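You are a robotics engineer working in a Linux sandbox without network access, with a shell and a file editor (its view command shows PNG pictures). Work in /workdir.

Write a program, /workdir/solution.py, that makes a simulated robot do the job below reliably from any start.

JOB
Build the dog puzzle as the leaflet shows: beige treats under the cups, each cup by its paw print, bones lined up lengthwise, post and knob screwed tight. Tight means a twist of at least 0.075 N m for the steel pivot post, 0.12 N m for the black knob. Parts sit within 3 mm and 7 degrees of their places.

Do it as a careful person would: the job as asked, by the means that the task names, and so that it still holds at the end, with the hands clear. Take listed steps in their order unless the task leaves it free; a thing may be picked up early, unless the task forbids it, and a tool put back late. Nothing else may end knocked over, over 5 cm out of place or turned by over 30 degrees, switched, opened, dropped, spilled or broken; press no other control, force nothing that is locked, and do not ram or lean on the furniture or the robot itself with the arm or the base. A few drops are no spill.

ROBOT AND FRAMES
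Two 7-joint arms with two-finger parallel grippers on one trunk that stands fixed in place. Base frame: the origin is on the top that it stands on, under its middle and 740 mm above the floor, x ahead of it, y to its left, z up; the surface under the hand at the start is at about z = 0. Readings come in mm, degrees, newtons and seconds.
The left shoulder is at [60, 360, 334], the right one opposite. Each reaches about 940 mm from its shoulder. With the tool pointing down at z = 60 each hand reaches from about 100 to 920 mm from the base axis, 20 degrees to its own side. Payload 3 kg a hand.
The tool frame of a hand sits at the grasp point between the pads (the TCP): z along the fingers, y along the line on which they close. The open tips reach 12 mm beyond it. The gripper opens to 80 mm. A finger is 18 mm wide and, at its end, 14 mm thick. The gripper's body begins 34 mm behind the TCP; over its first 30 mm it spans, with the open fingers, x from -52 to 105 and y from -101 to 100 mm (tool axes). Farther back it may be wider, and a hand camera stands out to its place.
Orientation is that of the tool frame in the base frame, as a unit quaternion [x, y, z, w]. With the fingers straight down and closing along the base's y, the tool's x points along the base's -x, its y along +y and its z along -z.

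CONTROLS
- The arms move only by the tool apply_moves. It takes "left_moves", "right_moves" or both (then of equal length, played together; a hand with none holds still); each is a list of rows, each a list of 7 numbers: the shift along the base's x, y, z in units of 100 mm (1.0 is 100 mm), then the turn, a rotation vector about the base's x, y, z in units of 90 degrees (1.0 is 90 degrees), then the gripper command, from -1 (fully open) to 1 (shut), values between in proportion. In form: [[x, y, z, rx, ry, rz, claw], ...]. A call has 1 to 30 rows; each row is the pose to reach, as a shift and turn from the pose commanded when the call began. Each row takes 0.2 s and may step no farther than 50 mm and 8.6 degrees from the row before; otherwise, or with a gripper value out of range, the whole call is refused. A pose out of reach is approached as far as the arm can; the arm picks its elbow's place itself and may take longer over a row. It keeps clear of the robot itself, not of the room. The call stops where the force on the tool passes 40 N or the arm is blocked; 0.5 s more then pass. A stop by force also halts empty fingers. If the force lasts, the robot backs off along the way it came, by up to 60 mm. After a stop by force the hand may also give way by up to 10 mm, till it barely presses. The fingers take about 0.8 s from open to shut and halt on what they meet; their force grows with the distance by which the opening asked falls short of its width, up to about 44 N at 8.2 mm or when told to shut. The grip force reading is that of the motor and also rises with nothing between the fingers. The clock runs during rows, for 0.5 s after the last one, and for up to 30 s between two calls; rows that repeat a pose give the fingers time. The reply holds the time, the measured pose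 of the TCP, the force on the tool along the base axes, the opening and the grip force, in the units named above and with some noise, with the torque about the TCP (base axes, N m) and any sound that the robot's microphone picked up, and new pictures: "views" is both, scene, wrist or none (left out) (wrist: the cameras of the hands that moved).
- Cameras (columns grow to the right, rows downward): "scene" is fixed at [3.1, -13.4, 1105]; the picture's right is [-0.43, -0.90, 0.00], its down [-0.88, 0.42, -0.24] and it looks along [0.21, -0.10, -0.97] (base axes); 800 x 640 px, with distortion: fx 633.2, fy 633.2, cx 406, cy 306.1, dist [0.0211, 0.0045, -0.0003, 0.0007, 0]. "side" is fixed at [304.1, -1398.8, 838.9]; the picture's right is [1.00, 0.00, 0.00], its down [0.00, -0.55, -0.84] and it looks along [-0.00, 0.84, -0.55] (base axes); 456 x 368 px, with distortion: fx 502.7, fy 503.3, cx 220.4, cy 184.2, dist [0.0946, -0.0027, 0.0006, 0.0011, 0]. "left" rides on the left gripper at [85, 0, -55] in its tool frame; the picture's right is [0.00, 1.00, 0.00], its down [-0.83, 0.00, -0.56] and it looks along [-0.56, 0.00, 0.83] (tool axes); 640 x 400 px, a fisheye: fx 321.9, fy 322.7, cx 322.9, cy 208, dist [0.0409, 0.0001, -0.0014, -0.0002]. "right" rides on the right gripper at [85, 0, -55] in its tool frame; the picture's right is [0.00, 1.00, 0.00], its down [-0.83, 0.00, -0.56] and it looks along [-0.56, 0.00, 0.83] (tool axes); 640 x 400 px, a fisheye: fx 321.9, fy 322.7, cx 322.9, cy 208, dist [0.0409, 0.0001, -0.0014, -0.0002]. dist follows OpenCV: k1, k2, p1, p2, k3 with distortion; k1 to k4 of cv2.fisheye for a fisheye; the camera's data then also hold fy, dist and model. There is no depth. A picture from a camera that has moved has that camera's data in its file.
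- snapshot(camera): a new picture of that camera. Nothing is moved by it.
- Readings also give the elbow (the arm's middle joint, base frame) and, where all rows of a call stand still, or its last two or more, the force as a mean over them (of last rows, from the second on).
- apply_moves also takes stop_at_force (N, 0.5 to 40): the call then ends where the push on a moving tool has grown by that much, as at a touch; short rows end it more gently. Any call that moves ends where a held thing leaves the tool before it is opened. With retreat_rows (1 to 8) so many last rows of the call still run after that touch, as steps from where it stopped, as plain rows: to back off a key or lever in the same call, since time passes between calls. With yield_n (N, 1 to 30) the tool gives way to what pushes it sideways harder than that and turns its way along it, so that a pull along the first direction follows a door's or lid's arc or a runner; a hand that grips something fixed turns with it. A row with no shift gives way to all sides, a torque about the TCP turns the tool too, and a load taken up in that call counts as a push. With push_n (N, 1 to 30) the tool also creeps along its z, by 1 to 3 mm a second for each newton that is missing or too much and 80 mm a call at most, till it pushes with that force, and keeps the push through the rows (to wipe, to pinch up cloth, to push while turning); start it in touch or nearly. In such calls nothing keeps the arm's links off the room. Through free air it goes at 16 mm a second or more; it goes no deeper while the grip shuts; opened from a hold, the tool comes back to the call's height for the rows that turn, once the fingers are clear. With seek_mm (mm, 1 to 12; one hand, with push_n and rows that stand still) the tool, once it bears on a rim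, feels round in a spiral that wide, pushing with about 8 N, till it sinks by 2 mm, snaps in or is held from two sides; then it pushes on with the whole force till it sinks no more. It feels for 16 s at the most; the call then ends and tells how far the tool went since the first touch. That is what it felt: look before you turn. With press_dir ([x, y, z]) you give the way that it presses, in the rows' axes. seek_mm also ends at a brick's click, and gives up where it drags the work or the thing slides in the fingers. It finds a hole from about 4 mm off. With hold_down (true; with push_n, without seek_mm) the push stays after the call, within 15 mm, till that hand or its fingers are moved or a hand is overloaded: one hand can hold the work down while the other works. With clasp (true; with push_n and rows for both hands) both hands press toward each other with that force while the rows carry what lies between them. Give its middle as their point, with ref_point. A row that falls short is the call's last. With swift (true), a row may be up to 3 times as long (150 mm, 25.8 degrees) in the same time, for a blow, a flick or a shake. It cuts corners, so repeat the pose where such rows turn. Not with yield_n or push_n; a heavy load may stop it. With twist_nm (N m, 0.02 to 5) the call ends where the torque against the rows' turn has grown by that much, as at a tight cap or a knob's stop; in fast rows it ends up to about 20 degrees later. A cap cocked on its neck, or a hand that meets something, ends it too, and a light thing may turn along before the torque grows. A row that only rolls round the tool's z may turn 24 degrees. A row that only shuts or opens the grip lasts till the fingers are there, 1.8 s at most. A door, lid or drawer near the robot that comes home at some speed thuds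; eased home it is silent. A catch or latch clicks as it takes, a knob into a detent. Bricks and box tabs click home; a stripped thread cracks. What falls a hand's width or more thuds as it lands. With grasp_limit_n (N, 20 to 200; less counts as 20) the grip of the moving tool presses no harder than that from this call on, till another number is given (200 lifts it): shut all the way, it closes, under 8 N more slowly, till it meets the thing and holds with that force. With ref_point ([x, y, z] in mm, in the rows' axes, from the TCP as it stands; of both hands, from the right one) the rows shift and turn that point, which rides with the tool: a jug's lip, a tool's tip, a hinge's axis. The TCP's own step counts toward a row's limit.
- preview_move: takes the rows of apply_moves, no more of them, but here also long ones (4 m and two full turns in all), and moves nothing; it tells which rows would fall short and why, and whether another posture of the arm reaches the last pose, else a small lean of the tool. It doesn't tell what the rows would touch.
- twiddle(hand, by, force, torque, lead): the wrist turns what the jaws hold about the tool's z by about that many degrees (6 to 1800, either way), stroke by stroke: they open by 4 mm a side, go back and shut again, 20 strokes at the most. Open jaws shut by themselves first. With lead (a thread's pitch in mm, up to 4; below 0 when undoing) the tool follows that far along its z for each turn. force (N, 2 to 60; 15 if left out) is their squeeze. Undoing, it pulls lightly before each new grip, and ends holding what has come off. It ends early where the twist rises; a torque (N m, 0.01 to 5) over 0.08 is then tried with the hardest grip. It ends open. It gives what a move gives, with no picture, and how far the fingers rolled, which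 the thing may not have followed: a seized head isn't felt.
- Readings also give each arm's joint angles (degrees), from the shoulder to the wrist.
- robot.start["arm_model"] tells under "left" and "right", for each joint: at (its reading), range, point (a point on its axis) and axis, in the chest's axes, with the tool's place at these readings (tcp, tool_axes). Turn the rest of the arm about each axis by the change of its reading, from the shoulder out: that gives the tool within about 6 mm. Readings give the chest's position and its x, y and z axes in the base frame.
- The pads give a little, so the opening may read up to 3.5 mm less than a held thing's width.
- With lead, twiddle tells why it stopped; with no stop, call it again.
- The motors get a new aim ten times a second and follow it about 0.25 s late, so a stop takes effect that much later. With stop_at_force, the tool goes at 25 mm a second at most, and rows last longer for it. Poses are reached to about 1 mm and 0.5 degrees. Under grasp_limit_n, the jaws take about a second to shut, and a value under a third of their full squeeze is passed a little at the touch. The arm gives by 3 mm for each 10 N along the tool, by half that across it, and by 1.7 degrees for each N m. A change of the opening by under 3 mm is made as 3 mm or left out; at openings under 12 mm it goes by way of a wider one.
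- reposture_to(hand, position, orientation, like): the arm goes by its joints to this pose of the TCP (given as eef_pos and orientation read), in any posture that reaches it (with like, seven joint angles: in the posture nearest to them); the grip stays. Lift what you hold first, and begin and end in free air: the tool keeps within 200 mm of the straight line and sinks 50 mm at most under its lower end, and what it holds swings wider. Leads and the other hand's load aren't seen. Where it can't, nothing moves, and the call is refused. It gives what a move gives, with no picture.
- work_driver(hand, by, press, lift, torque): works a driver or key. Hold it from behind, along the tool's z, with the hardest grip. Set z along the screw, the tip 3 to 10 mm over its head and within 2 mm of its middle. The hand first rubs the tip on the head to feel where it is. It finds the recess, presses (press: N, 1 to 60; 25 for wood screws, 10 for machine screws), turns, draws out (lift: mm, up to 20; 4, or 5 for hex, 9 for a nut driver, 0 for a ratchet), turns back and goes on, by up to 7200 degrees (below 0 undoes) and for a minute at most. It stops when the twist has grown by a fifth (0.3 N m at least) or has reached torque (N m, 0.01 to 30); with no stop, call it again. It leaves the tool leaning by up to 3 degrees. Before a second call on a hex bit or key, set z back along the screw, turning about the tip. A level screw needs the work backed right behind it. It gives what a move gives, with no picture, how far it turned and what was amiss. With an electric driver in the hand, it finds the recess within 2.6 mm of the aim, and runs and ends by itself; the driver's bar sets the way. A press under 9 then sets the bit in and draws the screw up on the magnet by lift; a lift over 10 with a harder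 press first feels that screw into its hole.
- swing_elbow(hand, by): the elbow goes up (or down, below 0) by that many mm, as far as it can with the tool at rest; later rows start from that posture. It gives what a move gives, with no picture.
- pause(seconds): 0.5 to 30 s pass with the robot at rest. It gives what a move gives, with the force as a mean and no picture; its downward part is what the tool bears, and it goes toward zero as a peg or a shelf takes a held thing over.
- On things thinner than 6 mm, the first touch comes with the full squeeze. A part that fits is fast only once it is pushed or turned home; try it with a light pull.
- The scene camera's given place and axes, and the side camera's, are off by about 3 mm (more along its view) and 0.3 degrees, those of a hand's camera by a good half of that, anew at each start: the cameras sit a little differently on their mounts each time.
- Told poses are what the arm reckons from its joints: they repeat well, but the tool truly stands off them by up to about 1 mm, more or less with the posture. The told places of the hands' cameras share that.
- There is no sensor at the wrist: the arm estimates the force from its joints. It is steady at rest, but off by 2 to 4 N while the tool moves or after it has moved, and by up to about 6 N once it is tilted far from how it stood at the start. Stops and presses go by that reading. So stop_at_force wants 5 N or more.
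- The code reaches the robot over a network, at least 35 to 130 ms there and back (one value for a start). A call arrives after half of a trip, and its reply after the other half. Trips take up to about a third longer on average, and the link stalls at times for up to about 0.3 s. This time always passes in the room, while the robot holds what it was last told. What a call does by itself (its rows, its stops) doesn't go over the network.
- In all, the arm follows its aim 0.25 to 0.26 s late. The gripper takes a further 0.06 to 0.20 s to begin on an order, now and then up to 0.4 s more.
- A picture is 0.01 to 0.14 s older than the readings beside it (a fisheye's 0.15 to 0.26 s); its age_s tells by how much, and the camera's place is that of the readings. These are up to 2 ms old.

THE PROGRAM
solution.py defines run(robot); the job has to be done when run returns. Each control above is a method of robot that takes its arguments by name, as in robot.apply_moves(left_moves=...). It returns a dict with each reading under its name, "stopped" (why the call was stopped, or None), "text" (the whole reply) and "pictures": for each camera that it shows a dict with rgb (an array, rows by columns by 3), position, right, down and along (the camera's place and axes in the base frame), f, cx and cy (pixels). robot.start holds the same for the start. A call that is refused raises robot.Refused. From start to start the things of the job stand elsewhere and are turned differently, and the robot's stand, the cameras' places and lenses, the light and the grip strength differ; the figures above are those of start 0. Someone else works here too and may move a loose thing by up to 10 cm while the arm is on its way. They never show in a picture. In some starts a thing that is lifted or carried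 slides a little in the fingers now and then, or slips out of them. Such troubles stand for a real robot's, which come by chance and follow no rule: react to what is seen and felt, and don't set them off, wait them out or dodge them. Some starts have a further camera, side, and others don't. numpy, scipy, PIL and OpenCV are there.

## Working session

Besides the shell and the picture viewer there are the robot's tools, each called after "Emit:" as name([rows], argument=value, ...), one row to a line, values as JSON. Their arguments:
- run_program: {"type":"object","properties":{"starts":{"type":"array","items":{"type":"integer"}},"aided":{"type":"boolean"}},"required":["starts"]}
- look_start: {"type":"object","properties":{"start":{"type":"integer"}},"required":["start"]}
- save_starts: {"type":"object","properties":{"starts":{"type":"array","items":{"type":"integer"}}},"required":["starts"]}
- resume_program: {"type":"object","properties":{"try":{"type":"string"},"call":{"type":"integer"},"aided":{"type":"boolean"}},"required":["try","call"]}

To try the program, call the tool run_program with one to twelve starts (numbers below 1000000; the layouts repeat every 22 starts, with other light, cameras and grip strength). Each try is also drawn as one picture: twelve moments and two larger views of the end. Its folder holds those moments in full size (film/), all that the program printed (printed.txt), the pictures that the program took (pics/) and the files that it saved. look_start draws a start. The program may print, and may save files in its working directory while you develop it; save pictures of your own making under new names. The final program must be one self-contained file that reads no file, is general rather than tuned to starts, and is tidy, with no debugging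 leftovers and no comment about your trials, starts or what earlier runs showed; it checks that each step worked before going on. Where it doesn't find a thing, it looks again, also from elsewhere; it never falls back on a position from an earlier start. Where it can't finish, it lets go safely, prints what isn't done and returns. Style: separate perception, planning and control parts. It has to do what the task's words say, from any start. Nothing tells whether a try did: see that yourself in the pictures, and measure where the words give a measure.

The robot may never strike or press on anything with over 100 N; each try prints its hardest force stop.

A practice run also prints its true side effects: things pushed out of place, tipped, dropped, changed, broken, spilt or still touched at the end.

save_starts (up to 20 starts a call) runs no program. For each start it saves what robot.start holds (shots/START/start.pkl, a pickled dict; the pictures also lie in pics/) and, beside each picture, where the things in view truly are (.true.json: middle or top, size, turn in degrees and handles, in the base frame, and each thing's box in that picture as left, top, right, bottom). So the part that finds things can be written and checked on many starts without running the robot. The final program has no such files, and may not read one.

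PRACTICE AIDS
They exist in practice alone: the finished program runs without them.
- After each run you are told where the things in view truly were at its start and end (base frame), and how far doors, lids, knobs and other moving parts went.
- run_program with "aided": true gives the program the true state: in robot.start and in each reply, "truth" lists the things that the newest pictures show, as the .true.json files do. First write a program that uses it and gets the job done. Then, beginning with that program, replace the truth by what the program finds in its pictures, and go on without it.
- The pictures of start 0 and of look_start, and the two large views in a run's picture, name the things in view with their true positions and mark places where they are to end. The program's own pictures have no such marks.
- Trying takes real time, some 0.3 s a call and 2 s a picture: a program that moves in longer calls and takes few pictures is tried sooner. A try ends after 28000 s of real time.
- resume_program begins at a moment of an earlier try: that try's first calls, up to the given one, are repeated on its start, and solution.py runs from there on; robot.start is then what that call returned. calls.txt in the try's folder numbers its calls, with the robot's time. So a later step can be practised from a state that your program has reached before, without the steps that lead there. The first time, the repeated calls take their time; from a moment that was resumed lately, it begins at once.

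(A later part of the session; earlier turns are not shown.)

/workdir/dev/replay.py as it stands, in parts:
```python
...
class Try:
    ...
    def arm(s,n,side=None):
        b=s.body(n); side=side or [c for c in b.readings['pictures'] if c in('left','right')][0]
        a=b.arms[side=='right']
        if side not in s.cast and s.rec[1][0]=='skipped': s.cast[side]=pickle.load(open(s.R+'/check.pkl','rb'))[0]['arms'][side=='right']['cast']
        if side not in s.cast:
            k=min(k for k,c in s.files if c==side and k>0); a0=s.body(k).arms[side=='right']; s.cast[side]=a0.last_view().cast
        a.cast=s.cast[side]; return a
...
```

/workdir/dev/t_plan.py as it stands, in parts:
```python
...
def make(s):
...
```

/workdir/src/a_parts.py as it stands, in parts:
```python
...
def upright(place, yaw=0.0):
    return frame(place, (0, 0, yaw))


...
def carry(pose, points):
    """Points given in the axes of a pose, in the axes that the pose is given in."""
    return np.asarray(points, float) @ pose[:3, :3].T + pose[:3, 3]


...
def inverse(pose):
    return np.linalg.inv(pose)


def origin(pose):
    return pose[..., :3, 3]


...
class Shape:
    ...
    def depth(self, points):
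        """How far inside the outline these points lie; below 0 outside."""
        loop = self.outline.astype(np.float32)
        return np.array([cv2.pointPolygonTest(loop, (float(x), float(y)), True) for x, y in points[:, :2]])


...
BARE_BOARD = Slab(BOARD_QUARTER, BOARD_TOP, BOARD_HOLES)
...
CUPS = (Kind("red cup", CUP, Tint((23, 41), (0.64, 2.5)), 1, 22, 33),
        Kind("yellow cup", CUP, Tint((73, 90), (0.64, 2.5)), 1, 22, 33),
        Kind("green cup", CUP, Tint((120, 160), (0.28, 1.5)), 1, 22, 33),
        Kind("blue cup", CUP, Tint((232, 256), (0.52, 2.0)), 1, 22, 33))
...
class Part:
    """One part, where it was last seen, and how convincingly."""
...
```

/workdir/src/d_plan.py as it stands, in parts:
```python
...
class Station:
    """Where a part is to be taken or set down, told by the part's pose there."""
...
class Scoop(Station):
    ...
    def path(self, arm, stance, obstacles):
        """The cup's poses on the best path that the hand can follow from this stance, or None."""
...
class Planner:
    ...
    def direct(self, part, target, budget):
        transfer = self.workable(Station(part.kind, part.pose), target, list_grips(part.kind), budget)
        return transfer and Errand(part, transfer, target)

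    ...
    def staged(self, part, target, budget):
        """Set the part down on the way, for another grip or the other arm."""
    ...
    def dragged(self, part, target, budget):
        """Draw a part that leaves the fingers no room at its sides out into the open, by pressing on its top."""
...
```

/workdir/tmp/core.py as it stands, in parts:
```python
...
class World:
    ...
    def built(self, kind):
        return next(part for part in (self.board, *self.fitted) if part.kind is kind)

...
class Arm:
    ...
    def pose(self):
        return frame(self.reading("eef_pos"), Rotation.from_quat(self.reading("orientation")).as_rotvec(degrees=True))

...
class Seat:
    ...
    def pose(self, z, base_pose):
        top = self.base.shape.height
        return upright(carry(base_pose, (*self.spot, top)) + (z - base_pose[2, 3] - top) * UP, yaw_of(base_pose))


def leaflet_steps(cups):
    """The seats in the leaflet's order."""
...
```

```bash
cd /workdir && cat > dev/t_wedge.py <<'EOF'
"""can a collar or spacer between the right base and the board be taken once the cups are in?"""
import sys; sys.path.insert(0,'dev')
import os; os.environ['OMP_NUM_THREADS']=os.environ['OPENBLAS_NUM_THREADS']='1'
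from t_plan import *
import multiprocessing as mp
B=make(0); W=B.world; pl=B.planner
def one(a):
    bx,bearing,step=a; out=[]; W.board.pose=upright((bx,-222,0),-88); seats=leaflet_steps(CUPS); W.fitted=[]; W.post_in_block=False
    for seat in seats[:step]: W.fitted.append(Part(seat.kind,seat.pose(seat.rest,W.built(seat.base).pose)))
    seat=seats[step]; tg=Station(seat.kind,seat.pose(seat.release,W.board.pose),4.0)
    for dist in (160,148,138,128,118):
        part=Part(seat.kind,upright((60+dist*np.cos(np.radians(bearing)),-360+dist*np.sin(np.radians(bearing)),0))); W.loose=[part]
        gap=-BARE_BOARD.depth(carry(inverse(W.board.pose),origin(part.pose))[None])[0]-seat.kind.shape.radius
        if gap<12: out.append(f'{dist}:x'); continue
        e=pl.direct(part,tg,np.inf) or pl.staged(part,tg,np.inf) or pl.dragged(part,tg,np.inf)
        out.append(f'{dist}(gap {gap:.0f}):'+('NONE' if not e else ('drag' if e.dragging else 'stage' if e.staging else 'ok')+f'{e.transfer.arm.side[0]}{e.transfer.grip.pitch}'))
        if not e and 'NONE' in ''.join(out[:-1]): break
    print(seat.kind.name,bx,bearing,*out,flush=True)
with mp.Pool(2) as P: P.map(one,[(bx,b,17) for bx in (315,280) for b in (-25,0,25,50,75)]+[(300,b,9) for b in (0,50)],1)
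EOF
time timeout 560 python3 dev/t_wedge.py
```

```text
collar 315 0 160:x 148(gap 18):NONE 138(gap 28):okl13 128(gap 38):NONE
collar 315 -25 160(gap 47):okr-45 148(gap 51):okr13 138(gap 56):okr13 128(gap 61):NONE 118(gap 68):NONE
collar 315 50 160(gap 59):okl8 148(gap 67):okl24 138(gap 73):okl25 128(gap 80):okl25 118(gap 87):okl29
collar 315 25 160(gap 18):NONE 148(gap 29):NONE
collar 315 75 160(gap 119):okl16 148(gap 122):okl24 138(gap 125):okl24 128(gap 128):okl29 118(gap 131):okl29
collar 280 0 160:x 148:x 138:x 128:x 118(gap 13):NONE
collar 280 -25 160(gap 31):okr-45 148(gap 29):okr16 138(gap 30):okr13 128(gap 33):NONE 118(gap 37):NONE
collar 280 25 160:x 148:x 138:x 128(gap 13):NONE 118(gap 22):NONE
collar 280 75 160(gap 84):okl16 148(gap 87):okl24 138(gap 90):okl24 128(gap 93):okl29 118(gap 96):okl29
spacer 300 0 160:x 148:x 138:x 128(gap 19):NONE 118(gap 29):NONE
collar 280 50 160(gap 24):dragl0 148(gap 32):dragl16 138(gap 38):okl29 128(gap 45):okl29 118(gap 52):NONE
spacer 300 50 160(gap 40):okl8 148(gap 48):okl20 138(gap 54):okl25 128(gap 61):okl29 118(gap 68):okl29
real	3m45.600s
user	6m55.119s
sys	0m3.480s
```

```bash
cd /workdir && wc -l src/*.py && cat src/d_plan.py
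```

```text
   325 src/a_parts.py
   578 src/b_see.py
   183 src/c_kin.py
   540 src/d_plan.py
   214 src/e_control.py
   559 src/f_job.py
  2399 total


PITCHES = (0, -8, 8, -16, 16, -24, 24, -31, 29, -38, -45)
FULL_OPENING = 80.0
HOVER = 75.0            # of the hand over its work, when it looks
CLUTTER = 40.0          # a travelling hand keeps clear of this height everywhere, for loose parts may have been moved
PAST_TABLE = np.array([(0, -40), (15, 80)])     # how far the arms may go past the table's edges, where the walls are
AWKWARD = 100.0         # the cost of a posture with the wrist turned over, which is the last resort
PARKED = {"left": tool_pose((400, 330, 600)), "right": tool_pose((400, -330, 600))}


class Obstacles:
    """What a hand and its arm must keep clear of while the other arm is parked."""

    def __init__(self, world, arms, ignoring=()):
        parts = [part for part in world.parts() if not any(
            part.kind is other.kind and apart(part.pose, other.pose) < 15 for other in ignoring)]
        self.shoulders = shoulders = [arm.kinematics.shoulder for arm in arms]
        things = np.vstack([world.leaflet, *(part.skin for part in parts)])
        self.points = np.vstack([robot_stand(shoulders), things])
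        tall, (middles, radii) = things[things[:, 2] > 70][::7], stand_balls(shoulders)
        self.fixed = np.vstack([tall, middles]), np.r_[np.full(len(tall), 10), radii]
        self.parked = {arm: other.kinematics.balls(other.parked_posture) for arm, other in zip(arms, arms[::-1])}
        self.walls = world.table + PAST_TABLE

    def from_walls(self, points):
        return np.minimum(points[..., :2] - self.walls[0], self.walls[1] - points[..., :2]).min(-1)

    def room(self, tools, opening, load=None, station=None, floor=0.0):
        """The least gap round the hand, and round a load (a part, placed in tool axes), at each of these poses.

        At a station, what lies lower than the finger tips doesn't count against the fingers,
        and what stands on its axis (the post, under a part that goes over it) not at all.
        """
        boxes, points = hand_boxes(opening), self.points
        if station is not None:
            points = points[length(points[:, :2] - origin(station.pose)[:2]) > 8]
        spread = np.vstack([corners(box) * (1, side, 1) for box in boxes[0 if station is None else 2:] for side in (1, -1)])
        if load is not None:
            spread = np.vstack([spread, load.skin])
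        gaps = []
        for tool in tools:
            near = points[abs(points - carry(tool, (0, 0, -60))).max(1) < 170]
            gap = box_gaps(carry(inverse(tool), near), boxes)
            if station is not None:
                gap[near[:, 2] < tool[2, 3] - tip_drop(pitch_of(tool)) - 0.5, :2] = np.inf
            if load is not None:
                gap = np.c_[gap, box_gaps(carry(inverse(tool @ load.pose), near), load.kind.shape.box[None])]
            outer = carry(tool, spread)
            gaps.append(min(gap.min(initial=60), outer[:, 2].min() - floor, self.from_walls(outer).min()))
        return np.array(gaps)

    def arm_room(self, arm, postures):
        """For each posture, the least gap between the arm and the other arm or the room."""
        middles, radii = arm.kinematics.balls(postures)
        lower = Kinematics.LOWER_ARM
        gaps = [(np.minimum(self.from_walls(middles), middles[..., 2] - 45) - radii)[:, lower].min(1)]
        for link, (others, other_radii) in ((lower, self.fixed), (slice(None), self.parked[arm])):
            distances = length(middles[:, link, None] - np.expand_dims(others, -3))
            gaps.append((distances - radii[link, None] - other_radii).min((1, 2)))
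        return np.min(gaps, 0)


def shortage(value, wanted, least):
    """A cost that grows from 0 at the wanted value to 10 at the least one, and forbids what is below."""
    return np.where(value < least, np.inf, 10 * np.clip((wanted - value) / (wanted - least), 0, 1) ** 2)


@dataclass(frozen=True)
class Grip:
    """How the hand takes a part.  The closing fingers bring it to their middle and square it up."""
    width: float            # between the pads
    pitch: float
    offset: float = 0.0     # of the TCP from the part's middle, along the pads
    side: float = 0.0       # and across them
    skew: float = 0.0
    tip: float = 0.0        # the change of pitch on the way, which stands a toppled part up
    higher: float = 0.0     # than the finger tips usually are on this part
    wall: bool = False      # whether it holds only the wall of a bone's pocket, with one finger inside

    @property
    def closed(self):
        return self if self.wall else Grip(self.width, self.pitch + self.tip, 0 if self.tip else self.offset, higher=self.higher)

    @property
    def cost(self):
        if self.wall:
            return 50
        askew = abs(self.side) + abs(wrapped(self.skew, 90)) + abs(wrapped(self.skew, 180)) / 9 + self.higher
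        return min(abs(self.offset), 6) + askew / 2 + bool(self.tip) * abs(90 - abs(self.tip))

    def settled(self, kind, hold):
        """Where a part ends up between the pads once they have closed on it and squared it up."""
        if self.wall:
            return hold
        axis, across = unit(hold[:3, 2] * (1, 0, 1)), (0, 1, 0)
        middle = carry(hold, (kind.tip_height + 12) * UP) * (1, 0, 1)
        pose = frame(middle - (kind.tip_height + 12) * axis)
        pose[:3, :3] = np.stack([np.cross(across, axis), across, axis], 1)
        return pose @ upright((0, 0, 0), 90 * np.round(yaw_of(inverse(pose) @ hold) / 90))


def toppled_grips(kind):
    """The grips that stand a toppled part up, and those that shift it as it lies: by its flanks, a cup's rim, or any way across."""
    shape, width = kind.shape, kind.grip_width
    turns = [*itertools.product((29, 16, 0), (-45, -50, -55, -65)), *itertools.product((-45, -31), (26, 38))]
    grips = [Grip(width, start, shape.handle, skew=180 * (end > start), tip=end - start)
             for start, end in turns if body_drop(end) < shape.held_at + 3]
    for pitch, side, way in itertools.product((0, -16, 16, -31, 29, -45), (0, -4, 4), (0, 1)):
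        grips.append(Grip(width, pitch, shape.handle, side, 180 * way))
        for along, tips in ((8, 14), (2, BOARD_TOP + 2)) if shape.solid is CUP else ():
            rim = carry(shape.inner, along * UP)[0]
            grips.append(Grip(2 * CUP.radius, pitch, rim, side, 180 * way, higher=tips - kind.tip_height))
    skews = np.arange(0, shape.period, 22.5) if shape.solid is not CUP else ()
    for skew, along, pitch in itertools.product(skews, (0, -6.5, 6.5), (0, -20, 20)):
        turn = upright((0, 0, 0), skew)
        across = shape.outline @ turn[:2, 1]
        grips.append(Grip(np.ptp(across), pitch, *carry(turn, (along, across.min() + np.ptp(across) / 2, 0))[:2], skew))
    return grips


def wall_grips():
    """The grips on the wall of a bone's pocket, for a bone that has no room at its sides."""
    grips = []
    for (bearing, width), pitch, way in itertools.product(WALL_WIDTHS.items(), (*PITCHES[:-2], 18), (-1, 1)):
        place = carry(upright((*POCKETS[1], 0), bearing), (WALL_INSIDE + width / 2, -way * pitch / 10, 0))
        grips.append(Grip(width, pitch, *place[:2], bearing + 90 * way, wall=True))
    return grips


def pressing_grips(kind):
    """Ways to hold the shut fingers just over a part's top."""
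    shape = kind.shape
    top = shape.skin[shape.skin[:, 2] > shape.height - 1].mean(0)
    places, skews = top[:2] + np.vstack([(0, 0), circle(6, 4)]), np.arange(0, shape.period or 1, 30)
    return [Grip(0, pitch, *place, skew, higher=shape.height + 4 - kind.tip_height)
            for pitch, place, skew in itertools.product((0, -16, 16), places, skews)]


def list_grips(kind, rough=False):
    """The grips for a kind of part.  Rough ones will do where it is only shifted on the table."""
    width = kind.grip_width
    if kind.standing:
        return toppled_grips(kind) if rough else []
    grips = [Grip(width, pitch) for pitch in PITCHES]
    if kind.shape.period and rough:
        grips += [Grip(LOBE_WIDTH, pitch, offset) for pitch in (*PITCHES, -52, -59) for offset in (-LOBE, LOBE)]
        grips += [Grip(width, pitch, skew=skew) for pitch in PITCHES for skew in (-22, 22)]
        grips += wall_grips() if kind.shape is TREAT_BONE else []
    elif not kind.shape.period and kind is not POST:
        side = (FULL_OPENING - 2 * kind.shape.radius) / 2 - 3.5
        grips += [Grip(width, pitch, offset, way * side) for pitch in (13, 20, 25, 29) for offset, way in ((-6, 0), (-9, -1), (-9, 1))]
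        grips += [Grip(width, pitch) for pitch in (-50, -55, -64) if rough and body_drop(pitch) < kind.tip_height + 12]
    return grips


@dataclass
class Stance:
    """A pose of the tool at its work, and the arm's posture over it."""
    cost: float
    tool: np.ndarray
    posture: np.ndarray


@dataclass
class Station:
    """Where a part is to be taken or set down, told by the part's pose there."""
    kind: Kind
    pose: np.ndarray
    gap: float = 7.0        # between the part and each open finger

    def opening(self, grip):
        wide = not grip.wall and not self.kind.standing and (grip.side or grip.skew)
        return grip.width and (FULL_OPENING if wide else grip.width + 2 * self.gap)

    def tools(self, grip):
        """The poses in which the tool can hold the part here."""
        yaws = np.arange(0, 360, self.kind.shape.period or (5 if grip.offset else 15))
        aside = np.exp(1j * np.radians(yaws)) * complex(grip.offset, grip.side)
        tips = WALL_TIP_HEIGHT if grip.wall else self.kind.tip_height + grip.higher
        height = max(tips + tip_drop(grip.pitch), body_drop(grip.pitch) + 6)
        places = lifted(np.c_[aside.real, aside.imag], height)
        return self.pose @ tool_poses(places, yaws + grip.skew, grip.pitch)

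    def stances(self, arm, grip, obstacles):
        """The stances that the arm can take here with this grip, the cheapest first."""
        tools, kinematics = self.tools(grip), arm.kinematics
        load = carry(inverse(tools[0]) @ self.pose, self.kind.shape.skin)
        if box_gaps(load, hand_boxes(self.opening(grip))[0 if grip.skew and not grip.wall else 2:]).min() < 3:
            return []
        cramps = 2 * shortage(obstacles.room(tools, self.opening(grip), station=self), 15, 2.5)
        tools, cramps = tools[cramps < np.inf], cramps[cramps < np.inf]
        if not len(tools):
            return []
        near_base = min(length(origin(self.pose)[:2] - shoulder[:2]) for shoulder in obstacles.shoulders) < 330
        branches = BRANCHES if near_base else BRANCHES[:1]
        goals = np.tile(tools, (len(branches), 1, 1))
        low = kinematics.solve(goals, np.repeat(branches, len(tools), 0))
        high = kinematics.follow(low, raised(goals, HOVER))
        costs = np.tile(cramps, len(branches)) + abs(low[:, 2]) / 14 + (abs(high[:, 4]) > 110) * AWKWARD + shortage(np.minimum(
            kinematics.leeway(low, goals), kinematics.leeway(high, raised(goals, HOVER))), 15, 3)
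        open_ = costs < np.inf
        if open_.any():
            costs[open_] += shortage(np.minimum(*(obstacles.arm_room(arm, part[open_]) for part in (low, high))), 25, 2)
        best = costs.reshape(len(branches), -1).argmin(0) * len(tools) + np.arange(len(tools))
        return sorted((Stance(costs[k], goals[k], high[k]) for k in best if costs[k] < np.inf), key=lambda stance: stance.cost)


@dataclass
class Transfer:
    """A way for one arm to bring a part from one station to another."""
    cost: float
    arm: "Arm"
    grip: Grip
    pick: Stance
    place: Stance


def list_transfers(arms, source, target, obstacles, grips):
    """Yields the transfers between two stations that reach and obstacles allow, the cheapest first."""
    lean_cost = 0.8 if source.kind in (POST, KNOB) else 0.25
    choices = [(lean_cost * abs(grip.pitch) + grip.cost + 2 * arm.parked, arm, grip)
               for arm in arms for grip in grips]
    waiting = []
    for base, arm, grip in sorted(choices, key=lambda choice: choice[0]):
        while waiting and waiting[0].cost <= base:
            yield waiting.pop(0)
        picks = source.stances(arm, grip, obstacles)
        places = target.stances(arm, grip.closed, obstacles) if picks else []
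        for pick in picks if places else []:
            ends = [Transfer(base + pick.cost + place.cost + travel_cost(arm.joints, pick.posture, place.posture),
                             arm, grip, pick, place) for place in places]
            waiting += sorted(ends, key=lambda transfer: transfer.cost)[::3 if len(ends) > 4 else 1][:3]
        waiting.sort(key=lambda transfer: transfer.cost)
    yield from waiting


def travel_cost(*postures):
    return abs(np.diff(postures, axis=0)).max(1).sum() / 80


def screwing_cost(posture):
    """Screwing wants the last joint in the middle of its range, and the elbow neither folded up nor swung aside."""
    return abs(posture[6] + 45) / 12 + max(posture[3] - 155, 0) * 1.5 + abs(posture[2]) / 10


def retreats(arm, posture, shoulders):
    """Postures on the way from this one up and into the open: (the distance gone, the postures passed)."""
    kinematics = arm.kinematics
    tool = kinematics.chain(posture[None])[0][0]
    from_base = min(((origin(tool) - shoulder) * (1, 1, 0) for shoulder in shoulders), key=length)
    to_middle = np.array([380, np.clip(tool[1, 3], -150, 150), tool[2, 3]]) - origin(tool)
    way_out = unit(from_base if length(from_base) < 280 else to_middle)
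    yield 0, []
    for rise, pull in ((50, 0), (40, 70), (110, 0), (100, 130), (60, 200), (200, 100)):
        goal = shifted(tool, rise * UP + pull * way_out)[None]
        via = kinematics.follow(posture[None], goal, 12)
        if kinematics.leeway(via, goal)[0] > 1:
            yield rise + pull, [via[0]]
    for back, unfold in ((5, 12), (12, 25), (0, 35), (25, 15)):
        via = posture - (0, back, 0, unfold, 0, 0, 0)
        if via[3] > 40:
            yield 30 + length(origin(kinematics.chain(via[None])[0][0]) - origin(tool)), [via]


def plan_route(arm, start, goal, obstacles, opening, load=None, detour=0):
    """Postures to pass, each along a straight line in the joints, from one posture to another.  None if no way is clear.

    With a detour, the way leaves and nears its ends from at least that far off.
    """
    def gaps(postures):
        tools = arm.kinematics.chain(postures)[0]
        return np.c_[obstacles.room(tools, opening, load, floor=CLUTTER), obstacles.arm_room(arm, postures)]

    def clear(one, other):
        key = one.tobytes(), other.tobytes()
        if key not in known:
            postures = np.linspace(one, other, 3 + int(length((other - one) * (1, 1, 1, 1, 0.5, 0.5, 0.25)) / 2.5))
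            nearness = np.stack([np.exp(-abs(postures - end).max(1, keepdims=True) / 40) for end in (start, goal)])
            wanted = np.maximum(usual - (nearness * lacks[:, None]).max(0), np.minimum(at_ends.min(0), 4) - 2)
< truncated lines 289-304 >
...(kinematics.chain(np.linspace(start, end, 9))[0])
    stray = length(places - np.linspace(places[0], places[-1], 9)).max()
    if stray < 110 and min(places[0, 2], places[-1, 2]) - places[:, 2].min() < 25:
        return [end]
    middle = (start + end) / 2
    return gentle_legs(kinematics, start, middle) + gentle_legs(kinematics, middle, end)


@dataclass
class Errand:
    """The next thing to do: take this part to this station."""
    part: Part
    transfer: Transfer
    station: Station
    staging: bool = False       # whether it is only set down there, to be taken anew
    quarry: Part = None         # a treat at that station, to be slid out from there under the cup that is taken
    path: list = None           # the cup's poses for that
    dragging: bool = False      # whether the part is only drawn over the table, under the shut fingers


def scoops(place, outward):
    """Ways for a cup to get over a treat beside an arm's base: the cup's poses, and the side to which it can slide on.

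    Where the rim has no room behind the treat, the cup comes in askew and its low side draws the treat off the base.
    """
    yield [upright(place + out * outward + z * UP) for out, z in ((12, 24), (6.5, 20), (6.5, 2.5))], outward
    for along in (np.cross(UP, outward), np.cross(outward, UP)):
        yield [frame(place + out * outward + ahead * along + z * UP, 20 * np.cross(along, UP))
               for out, ahead, z in ((22, -14, 30), (14, -14, 24), (14, -14, 14), (14, 14, 13), (14, 14, 10))], along


def passable(arm, stance, tools, opening, obstacles):
    """Whether a hand can go from its stance through these poses nearby."""
    postures = arm.kinematics.follow(np.tile(stance.posture, (len(tools), 1)), tools)
    return arm.kinematics.leeway(postures, tools).min() > 4 and obstacles.room(tools, opening).min() > 2.5


@dataclass
class Scoop(Station):
    """Where a cup sets out on its way over a treat, with the poses to which it may slide on from there."""
    way: list = ()
    ends: list = ()
    known: dict = field(default_factory=dict)

    def path(self, arm, stance, obstacles):
        """The cup's poses on the best path that the hand can follow from this stance, or None."""
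        def clear(start, *poses):
            tools = np.array(stepped(start, poses, 12, 90)) @ inverse(self.pose) @ stance.tool
            return passable(arm, stance, tools, self.kind.grip_width, obstacles)

        ends = self.ends if clear(self.pose, *self.way) else []
        return next(([*self.way, end] for end in ends if clear(self.way[-1], end, raised(end, HOVER))), None)

    def stances(self, arm, grip, obstacles):
        if (arm, grip) not in self.known:
            stances = super().stances(arm, grip, obstacles)
            self.known[arm, grip] = [stance for stance in stances if self.path(arm, stance, obstacles)]
        return self.known[arm, grip]


def escapes(part, obstacles):
    """Level shifts that bring a part into more room, the best first.  A toppled part goes lengthwise, so as not to roll."""
    def gap(shift):
        return -shape.depth(near[:, :2] - shift).max(initial=-40)

    shape, near = part.kind.shape, carry(inverse(part.pose), obstacles.points)
    near = near[(near[:, 2] > 1) & (near[:, 2] < shape.height + 5) & (length(near) < shape.radius + 90)]
    shifts = [shift for shift in circle(45, 24) if (abs(shift[1]) < 25 or not part.kind.standing)
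              and min(gap(share * shift) for share in np.linspace(0.15, 1, 6)) > min(gap(0), 2) - 1]
    return [part.pose[:3, :2] @ shift for shift in sorted(shifts, key=gap, reverse=True)]


class Planner:
    """Chooses which part is taken next, by which arm, and how."""

    def __init__(self, world, arms):
        self.world, self.arms = world, arms
        self.failed = []        # the arms and tool poses that have been tried in vain

    def obstacles(self, *ignoring):
        return Obstacles(self.world, self.arms, ignoring)

    def from_bases(self, pose):
        """The level offset of a pose from the nearer arm's base."""
        return min(((origin(pose) - arm.kinematics.shoulder) * (1, 1, 0) for arm in self.arms), key=length)

    def way_out(self, part):
        """The level shift that frees a part from under the overhang of an arm's base, so that it can be lifted."""
        offsets = [self.from_bases(frame(point)) for point in carry(part.pose, lifted(part.kind.shape.outline, 0))]
        nearest = min(offsets, key=length)
        return unit(nearest) * max(0, OVERHANG - length(nearest))

    def nook(self, treat):
        """The place of a treat beside an arm's base.  It can't lie within that base, even where it seems to."""
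        offset = self.from_bases(treat.pose)
        return origin(treat.pose) + unit(offset) * max(0, BASE_RADIUS + TREAT.radius + 2.2 - length(offset))

    @staticmethod
    def among(tried, arm, tool):
        return any(owner is arm and max(map(length, motion(other, tool))) < 9 for owner, other in tried)

    def workable(self, source, target, grips, budget, ignoring=(), patience=30):
        """The best transfer within a budget that has clear ways and hasn't failed before, or None."""
        with_part, without_part, tried = self.obstacles(), self.obstacles(source, *ignoring), list(self.failed)
        for transfer in list_transfers(self.arms, source, target, without_part, grips):
            arm, pick, place = transfer.arm, transfer.pick, transfer.place
            if transfer.cost > budget:
                break
            if self.among(tried, arm, pick.tool) or self.among(tried, arm, place.tool):
                continue
            load = Part(source.kind, transfer.grip.settled(source.kind, inverse(pick.tool) @ source.pose))
            if not plan_route(arm, arm.joints, pick.posture, with_part, max(arm.width, source.opening(transfer.grip))):
                tried.append((arm, pick.tool))
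            elif plan_route(arm, pick.posture, place.posture, without_part, transfer.grip.width, load):
                return transfer
            patience -= 1
            if not patience:
                break
        return None

    def errand(self, parts, target):
        """The way to get one of these parts to the target or, failing that, to where it is easier to take."""
        parts = sorted(parts, key=lambda part: (-min(230, length(self.from_bases(part.pose))), apart(part.pose, target.pose)))
        ways = [*itertools.product((AWKWARD, np.inf), (self.direct, self.raked, self.staged)), (np.inf, self.dragged)]
        for (budget, way), part in itertools.product(ways, parts):
            errand = way(part, target, budget)
            if errand:
                return errand
        raise Unreachable(f"no arm can take the {target.kind.name} where it lies")

    def direct(self, part, target, budget):
        transfer = self.workable(Station(part.kind, part.pose), target, list_grips(part.kind), budget)
        return transfer and Errand(part, transfer, target)

    def handy(self, kind, pose, target, obstacles):
        """Whether a part that lay here could well be brought to the target."""
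        transfers = list_transfers(self.arms, Station(kind, pose), target, obstacles, list_grips(kind)[:len(PITCHES)])
        return any(transfer.cost < 40 for transfer in itertools.islice(transfers, 1))

    def staged(self, part, target, budget):
        """Set the part down on the way, for another grip or the other arm."""
        source, obstacles = Station(part.kind, part.pose), self.obstacles(part)
        grips = [grip for grip in list_grips(part.kind, True)
                 if any(stance.cost < budget for arm in self.arms for stance in source.stances(arm, grip, obstacles))]
        righting = [grip for grip in grips if grip.tip]
        for kind, usable in ((target.kind, righting), (part.kind, [grip for grip in grips if not grip.tip])):
            for station in self.free_stations(Part(kind, part.pose), obstacles)[:60:3] if usable and kind is not POST else []:
                if self.handy(target.kind, station.pose, target, obstacles):
                    transfer = self.workable(source, station, usable, budget, patience=5)
                    if transfer:
                        return Errand(part, transfer, station, staging=True)
        return None

    def free_stations(self, part, obstacles):
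        """Free places on the table where one arm can set a part down for either arm to take up, the handiest first."""
        shape, board = part.kind.shape, self.world.board.pose
        spots = lattice(np.arange(170, 520, 25), board[1, 3] + np.arange(-550, 451, 25))
        low = obstacles.points[obstacles.points[:, 2] < 110, :2]
        stations = []
        for spot, yaw in itertools.product(spots, (0, 45, 90, 135) if shape.period else (0,)):
            pose = upright((*spot, 0), yaw)
            outline = carry(pose, lifted(np.vstack([shape.outline[::6], (0, 0)]), 0))[:, :2]
            gap = length(low[abs(low - spot).max(1) < shape.radius + 45, None] - outline).min(initial=45)
            if gap > 22:
                strain = sum(((length(spot - arm.kinematics.shoulder[:2]) - 520) / 120) ** 2 for arm in self.arms)
                stations.append((strain + (45 - gap) / 5 + apart(pose, part.pose) / 300, Station(part.kind, pose, 5.0)))
        return [station for _, station in sorted(stations, key=lambda pair: pair[0])]

    def raked(self, part, target, budget):
        """Slide a treat out of a nook under a cup, which the hand can hold from higher up and farther off."""
        cups = [cup for kind in CUPS for cup in self.world.best(kind) if cup.kind is kind and part.kind.shape is TREAT]
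        cups.sort(key=lambda cup: -min(300, length(self.from_bases(cup.pose))))
        grips = [Grip(CUPS[0].grip_width, *lean) for lean in (*itertools.product((0, 16, 24, 30, 36), (0, -7)), (-57, 0), (-64, 0))]
        obstacles = self.obstacles(part)
        for way, side in scoops(self.nook(part), unit(self.from_bases(part.pose))) if cups else []:
            scoop = Scoop(CUPS[0], way[0], 0.0, way, self.slides(way, side, obstacles))
            for cup in cups if scoop.ends else []:
                transfer = self.workable(Station(cup.kind, cup.pose), scoop, grips, budget, [part], 10)
                if transfer:
                    return Errand(cup, transfer, scoop, quarry=part, path=scoop.path(transfer.arm, transfer.place, obstacles))
        return None

    def slides(self, way, side, obstacles):
        """The poses in the open to which a cup can slide on from the end of a way, the best first."""
        low, found = obstacles.points[obstacles.points[:, 2] < 25, :2], []
        for slide in np.vstack([lifted(circle(reach, 18), 0) for reach in (30, 45, 60, 90, 130)]):
            path = [*way, shifted(way[-1], slide)]
            gaps = length(low[:, None] - origin(np.array(stepped(way[0], path, 8, 90)))[:, :2]).min(0) - CUP.radius
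            before, after = (length(self.from_bases(pose)) for pose in path[-2:])
            if gaps.min() > 2 and unit(slide) @ side > -0.2 and after - before > 0.4 * length(slide):
                found.append((max(200 - after, 0) + max(25 - gaps[-1], 0) + length(slide) / 5, path[-1]))
        return [end for _, end in sorted(found, key=lambda pair: pair[0])]

    def dragged(self, part, target, budget):
        """Draw a part that leaves the fingers no room at its sides out into the open, by pressing on its top."""
        source, obstacles = Station(part.kind, part.pose), self.obstacles(part)
        choices = [(stance.cost + grip.cost + abs(grip.pitch), arm, grip, stance) for arm in self.arms
                   for grip in pressing_grips(part.kind) for stance in source.stances(arm, grip, obstacles)
                   if stance.cost < budget and target.kind is not POST and not self.among(self.failed, arm, stance.tool)]
        choices.sort(key=lambda choice: choice[0])
        for shift, (cost, arm, grip, pick) in itertools.product(escapes(part, obstacles)[:6], choices[:25]):
            end = shifted(pick.tool, shift)
            if (passable(arm, pick, np.array(stepped(pick.tool, [end, raised(end, HOVER)], 12, 90)), 0, obstacles)
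                    and plan_route(arm, arm.joints, pick.posture, self.obstacles(), arm.width)):
                return Errand(part, Transfer(cost, arm, grip, pick, pick), Station(part.kind, shifted(part.pose, shift)), dragging=True)
        return None

    def stance(self, arms, station, grip, load=None, extra=lambda stance: 0):
        """The best arm and stance at a station that there is a way to."""
        obstacles = self.obstacles(station)
        choices = [(stance.cost + extra(stance) + 2 * arm.parked + travel_cost(arm.joints, stance.posture), arm, stance)
                   for arm in arms for stance in station.stances(arm, grip, obstacles) if not self.among(self.failed, arm, stance.tool)]
        for _, arm, stance in sorted(choices, key=lambda choice: choice[0])[:12]:
            if plan_route(arm, arm.joints, stance.posture, obstacles, arm.width, load):
                return arm, stance
        raise Setback(f"no hand can get to the place of the {station.kind.name}")

    def resting_place(self, load):
        """The station and stance for putting a load aside: those meant for it or, if that place is barred, free ones."""
        def stations():
            yield load.aside
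            if load.kind is not POST:
                yield from self.free_stations(Part(load.aside.kind, load.aside.pose), self.obstacles())[:60:6]

        for station in stations():
            with contextlib.suppress(Setback):
                return station, self.stance([load.arm], station, load.grip, load.part)[1]
        raise Setback(f"there is no place to put the {load.kind.name} aside")

    def lookouts(self, spot, height):
        """Yields arms and stances for looking down at a spot on the table from this height, the handiest first."""
        found, obstacles = [], self.obstacles()
        for arm, (aside, pitch) in itertools.product(self.arms, ((0, -15), (-70, 0), (110, -34))):
            yaws = np.arange(0, 360, 30.0)
            tools = tool_poses(lifted(spot + circle(aside, len(yaws)), height), yaws, pitch)
            postures = arm.kinematics.solve(tools)
            costs = (shortage(arm.kinematics.leeway(postures, tools), 20, 8) + shortage(obstacles.arm_room(arm, postures), 40, 12)
                     + shortage(obstacles.room(tools, FULL_OPENING), 50, 25) + abs(aside) / 30 + 4 * arm.parked)
            found += [(arm, Stance(cost + travel_cost(arm.joints, posture), tool, posture))
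                      for cost, tool, posture in zip(costs, tools, postures) if cost < np.inf]
        for arm, stance in sorted(found, key=lambda pair: pair[1].cost)[:5]:
            if plan_route(arm, arm.joints, stance.posture, obstacles, arm.width):
                yield arm, stance
```

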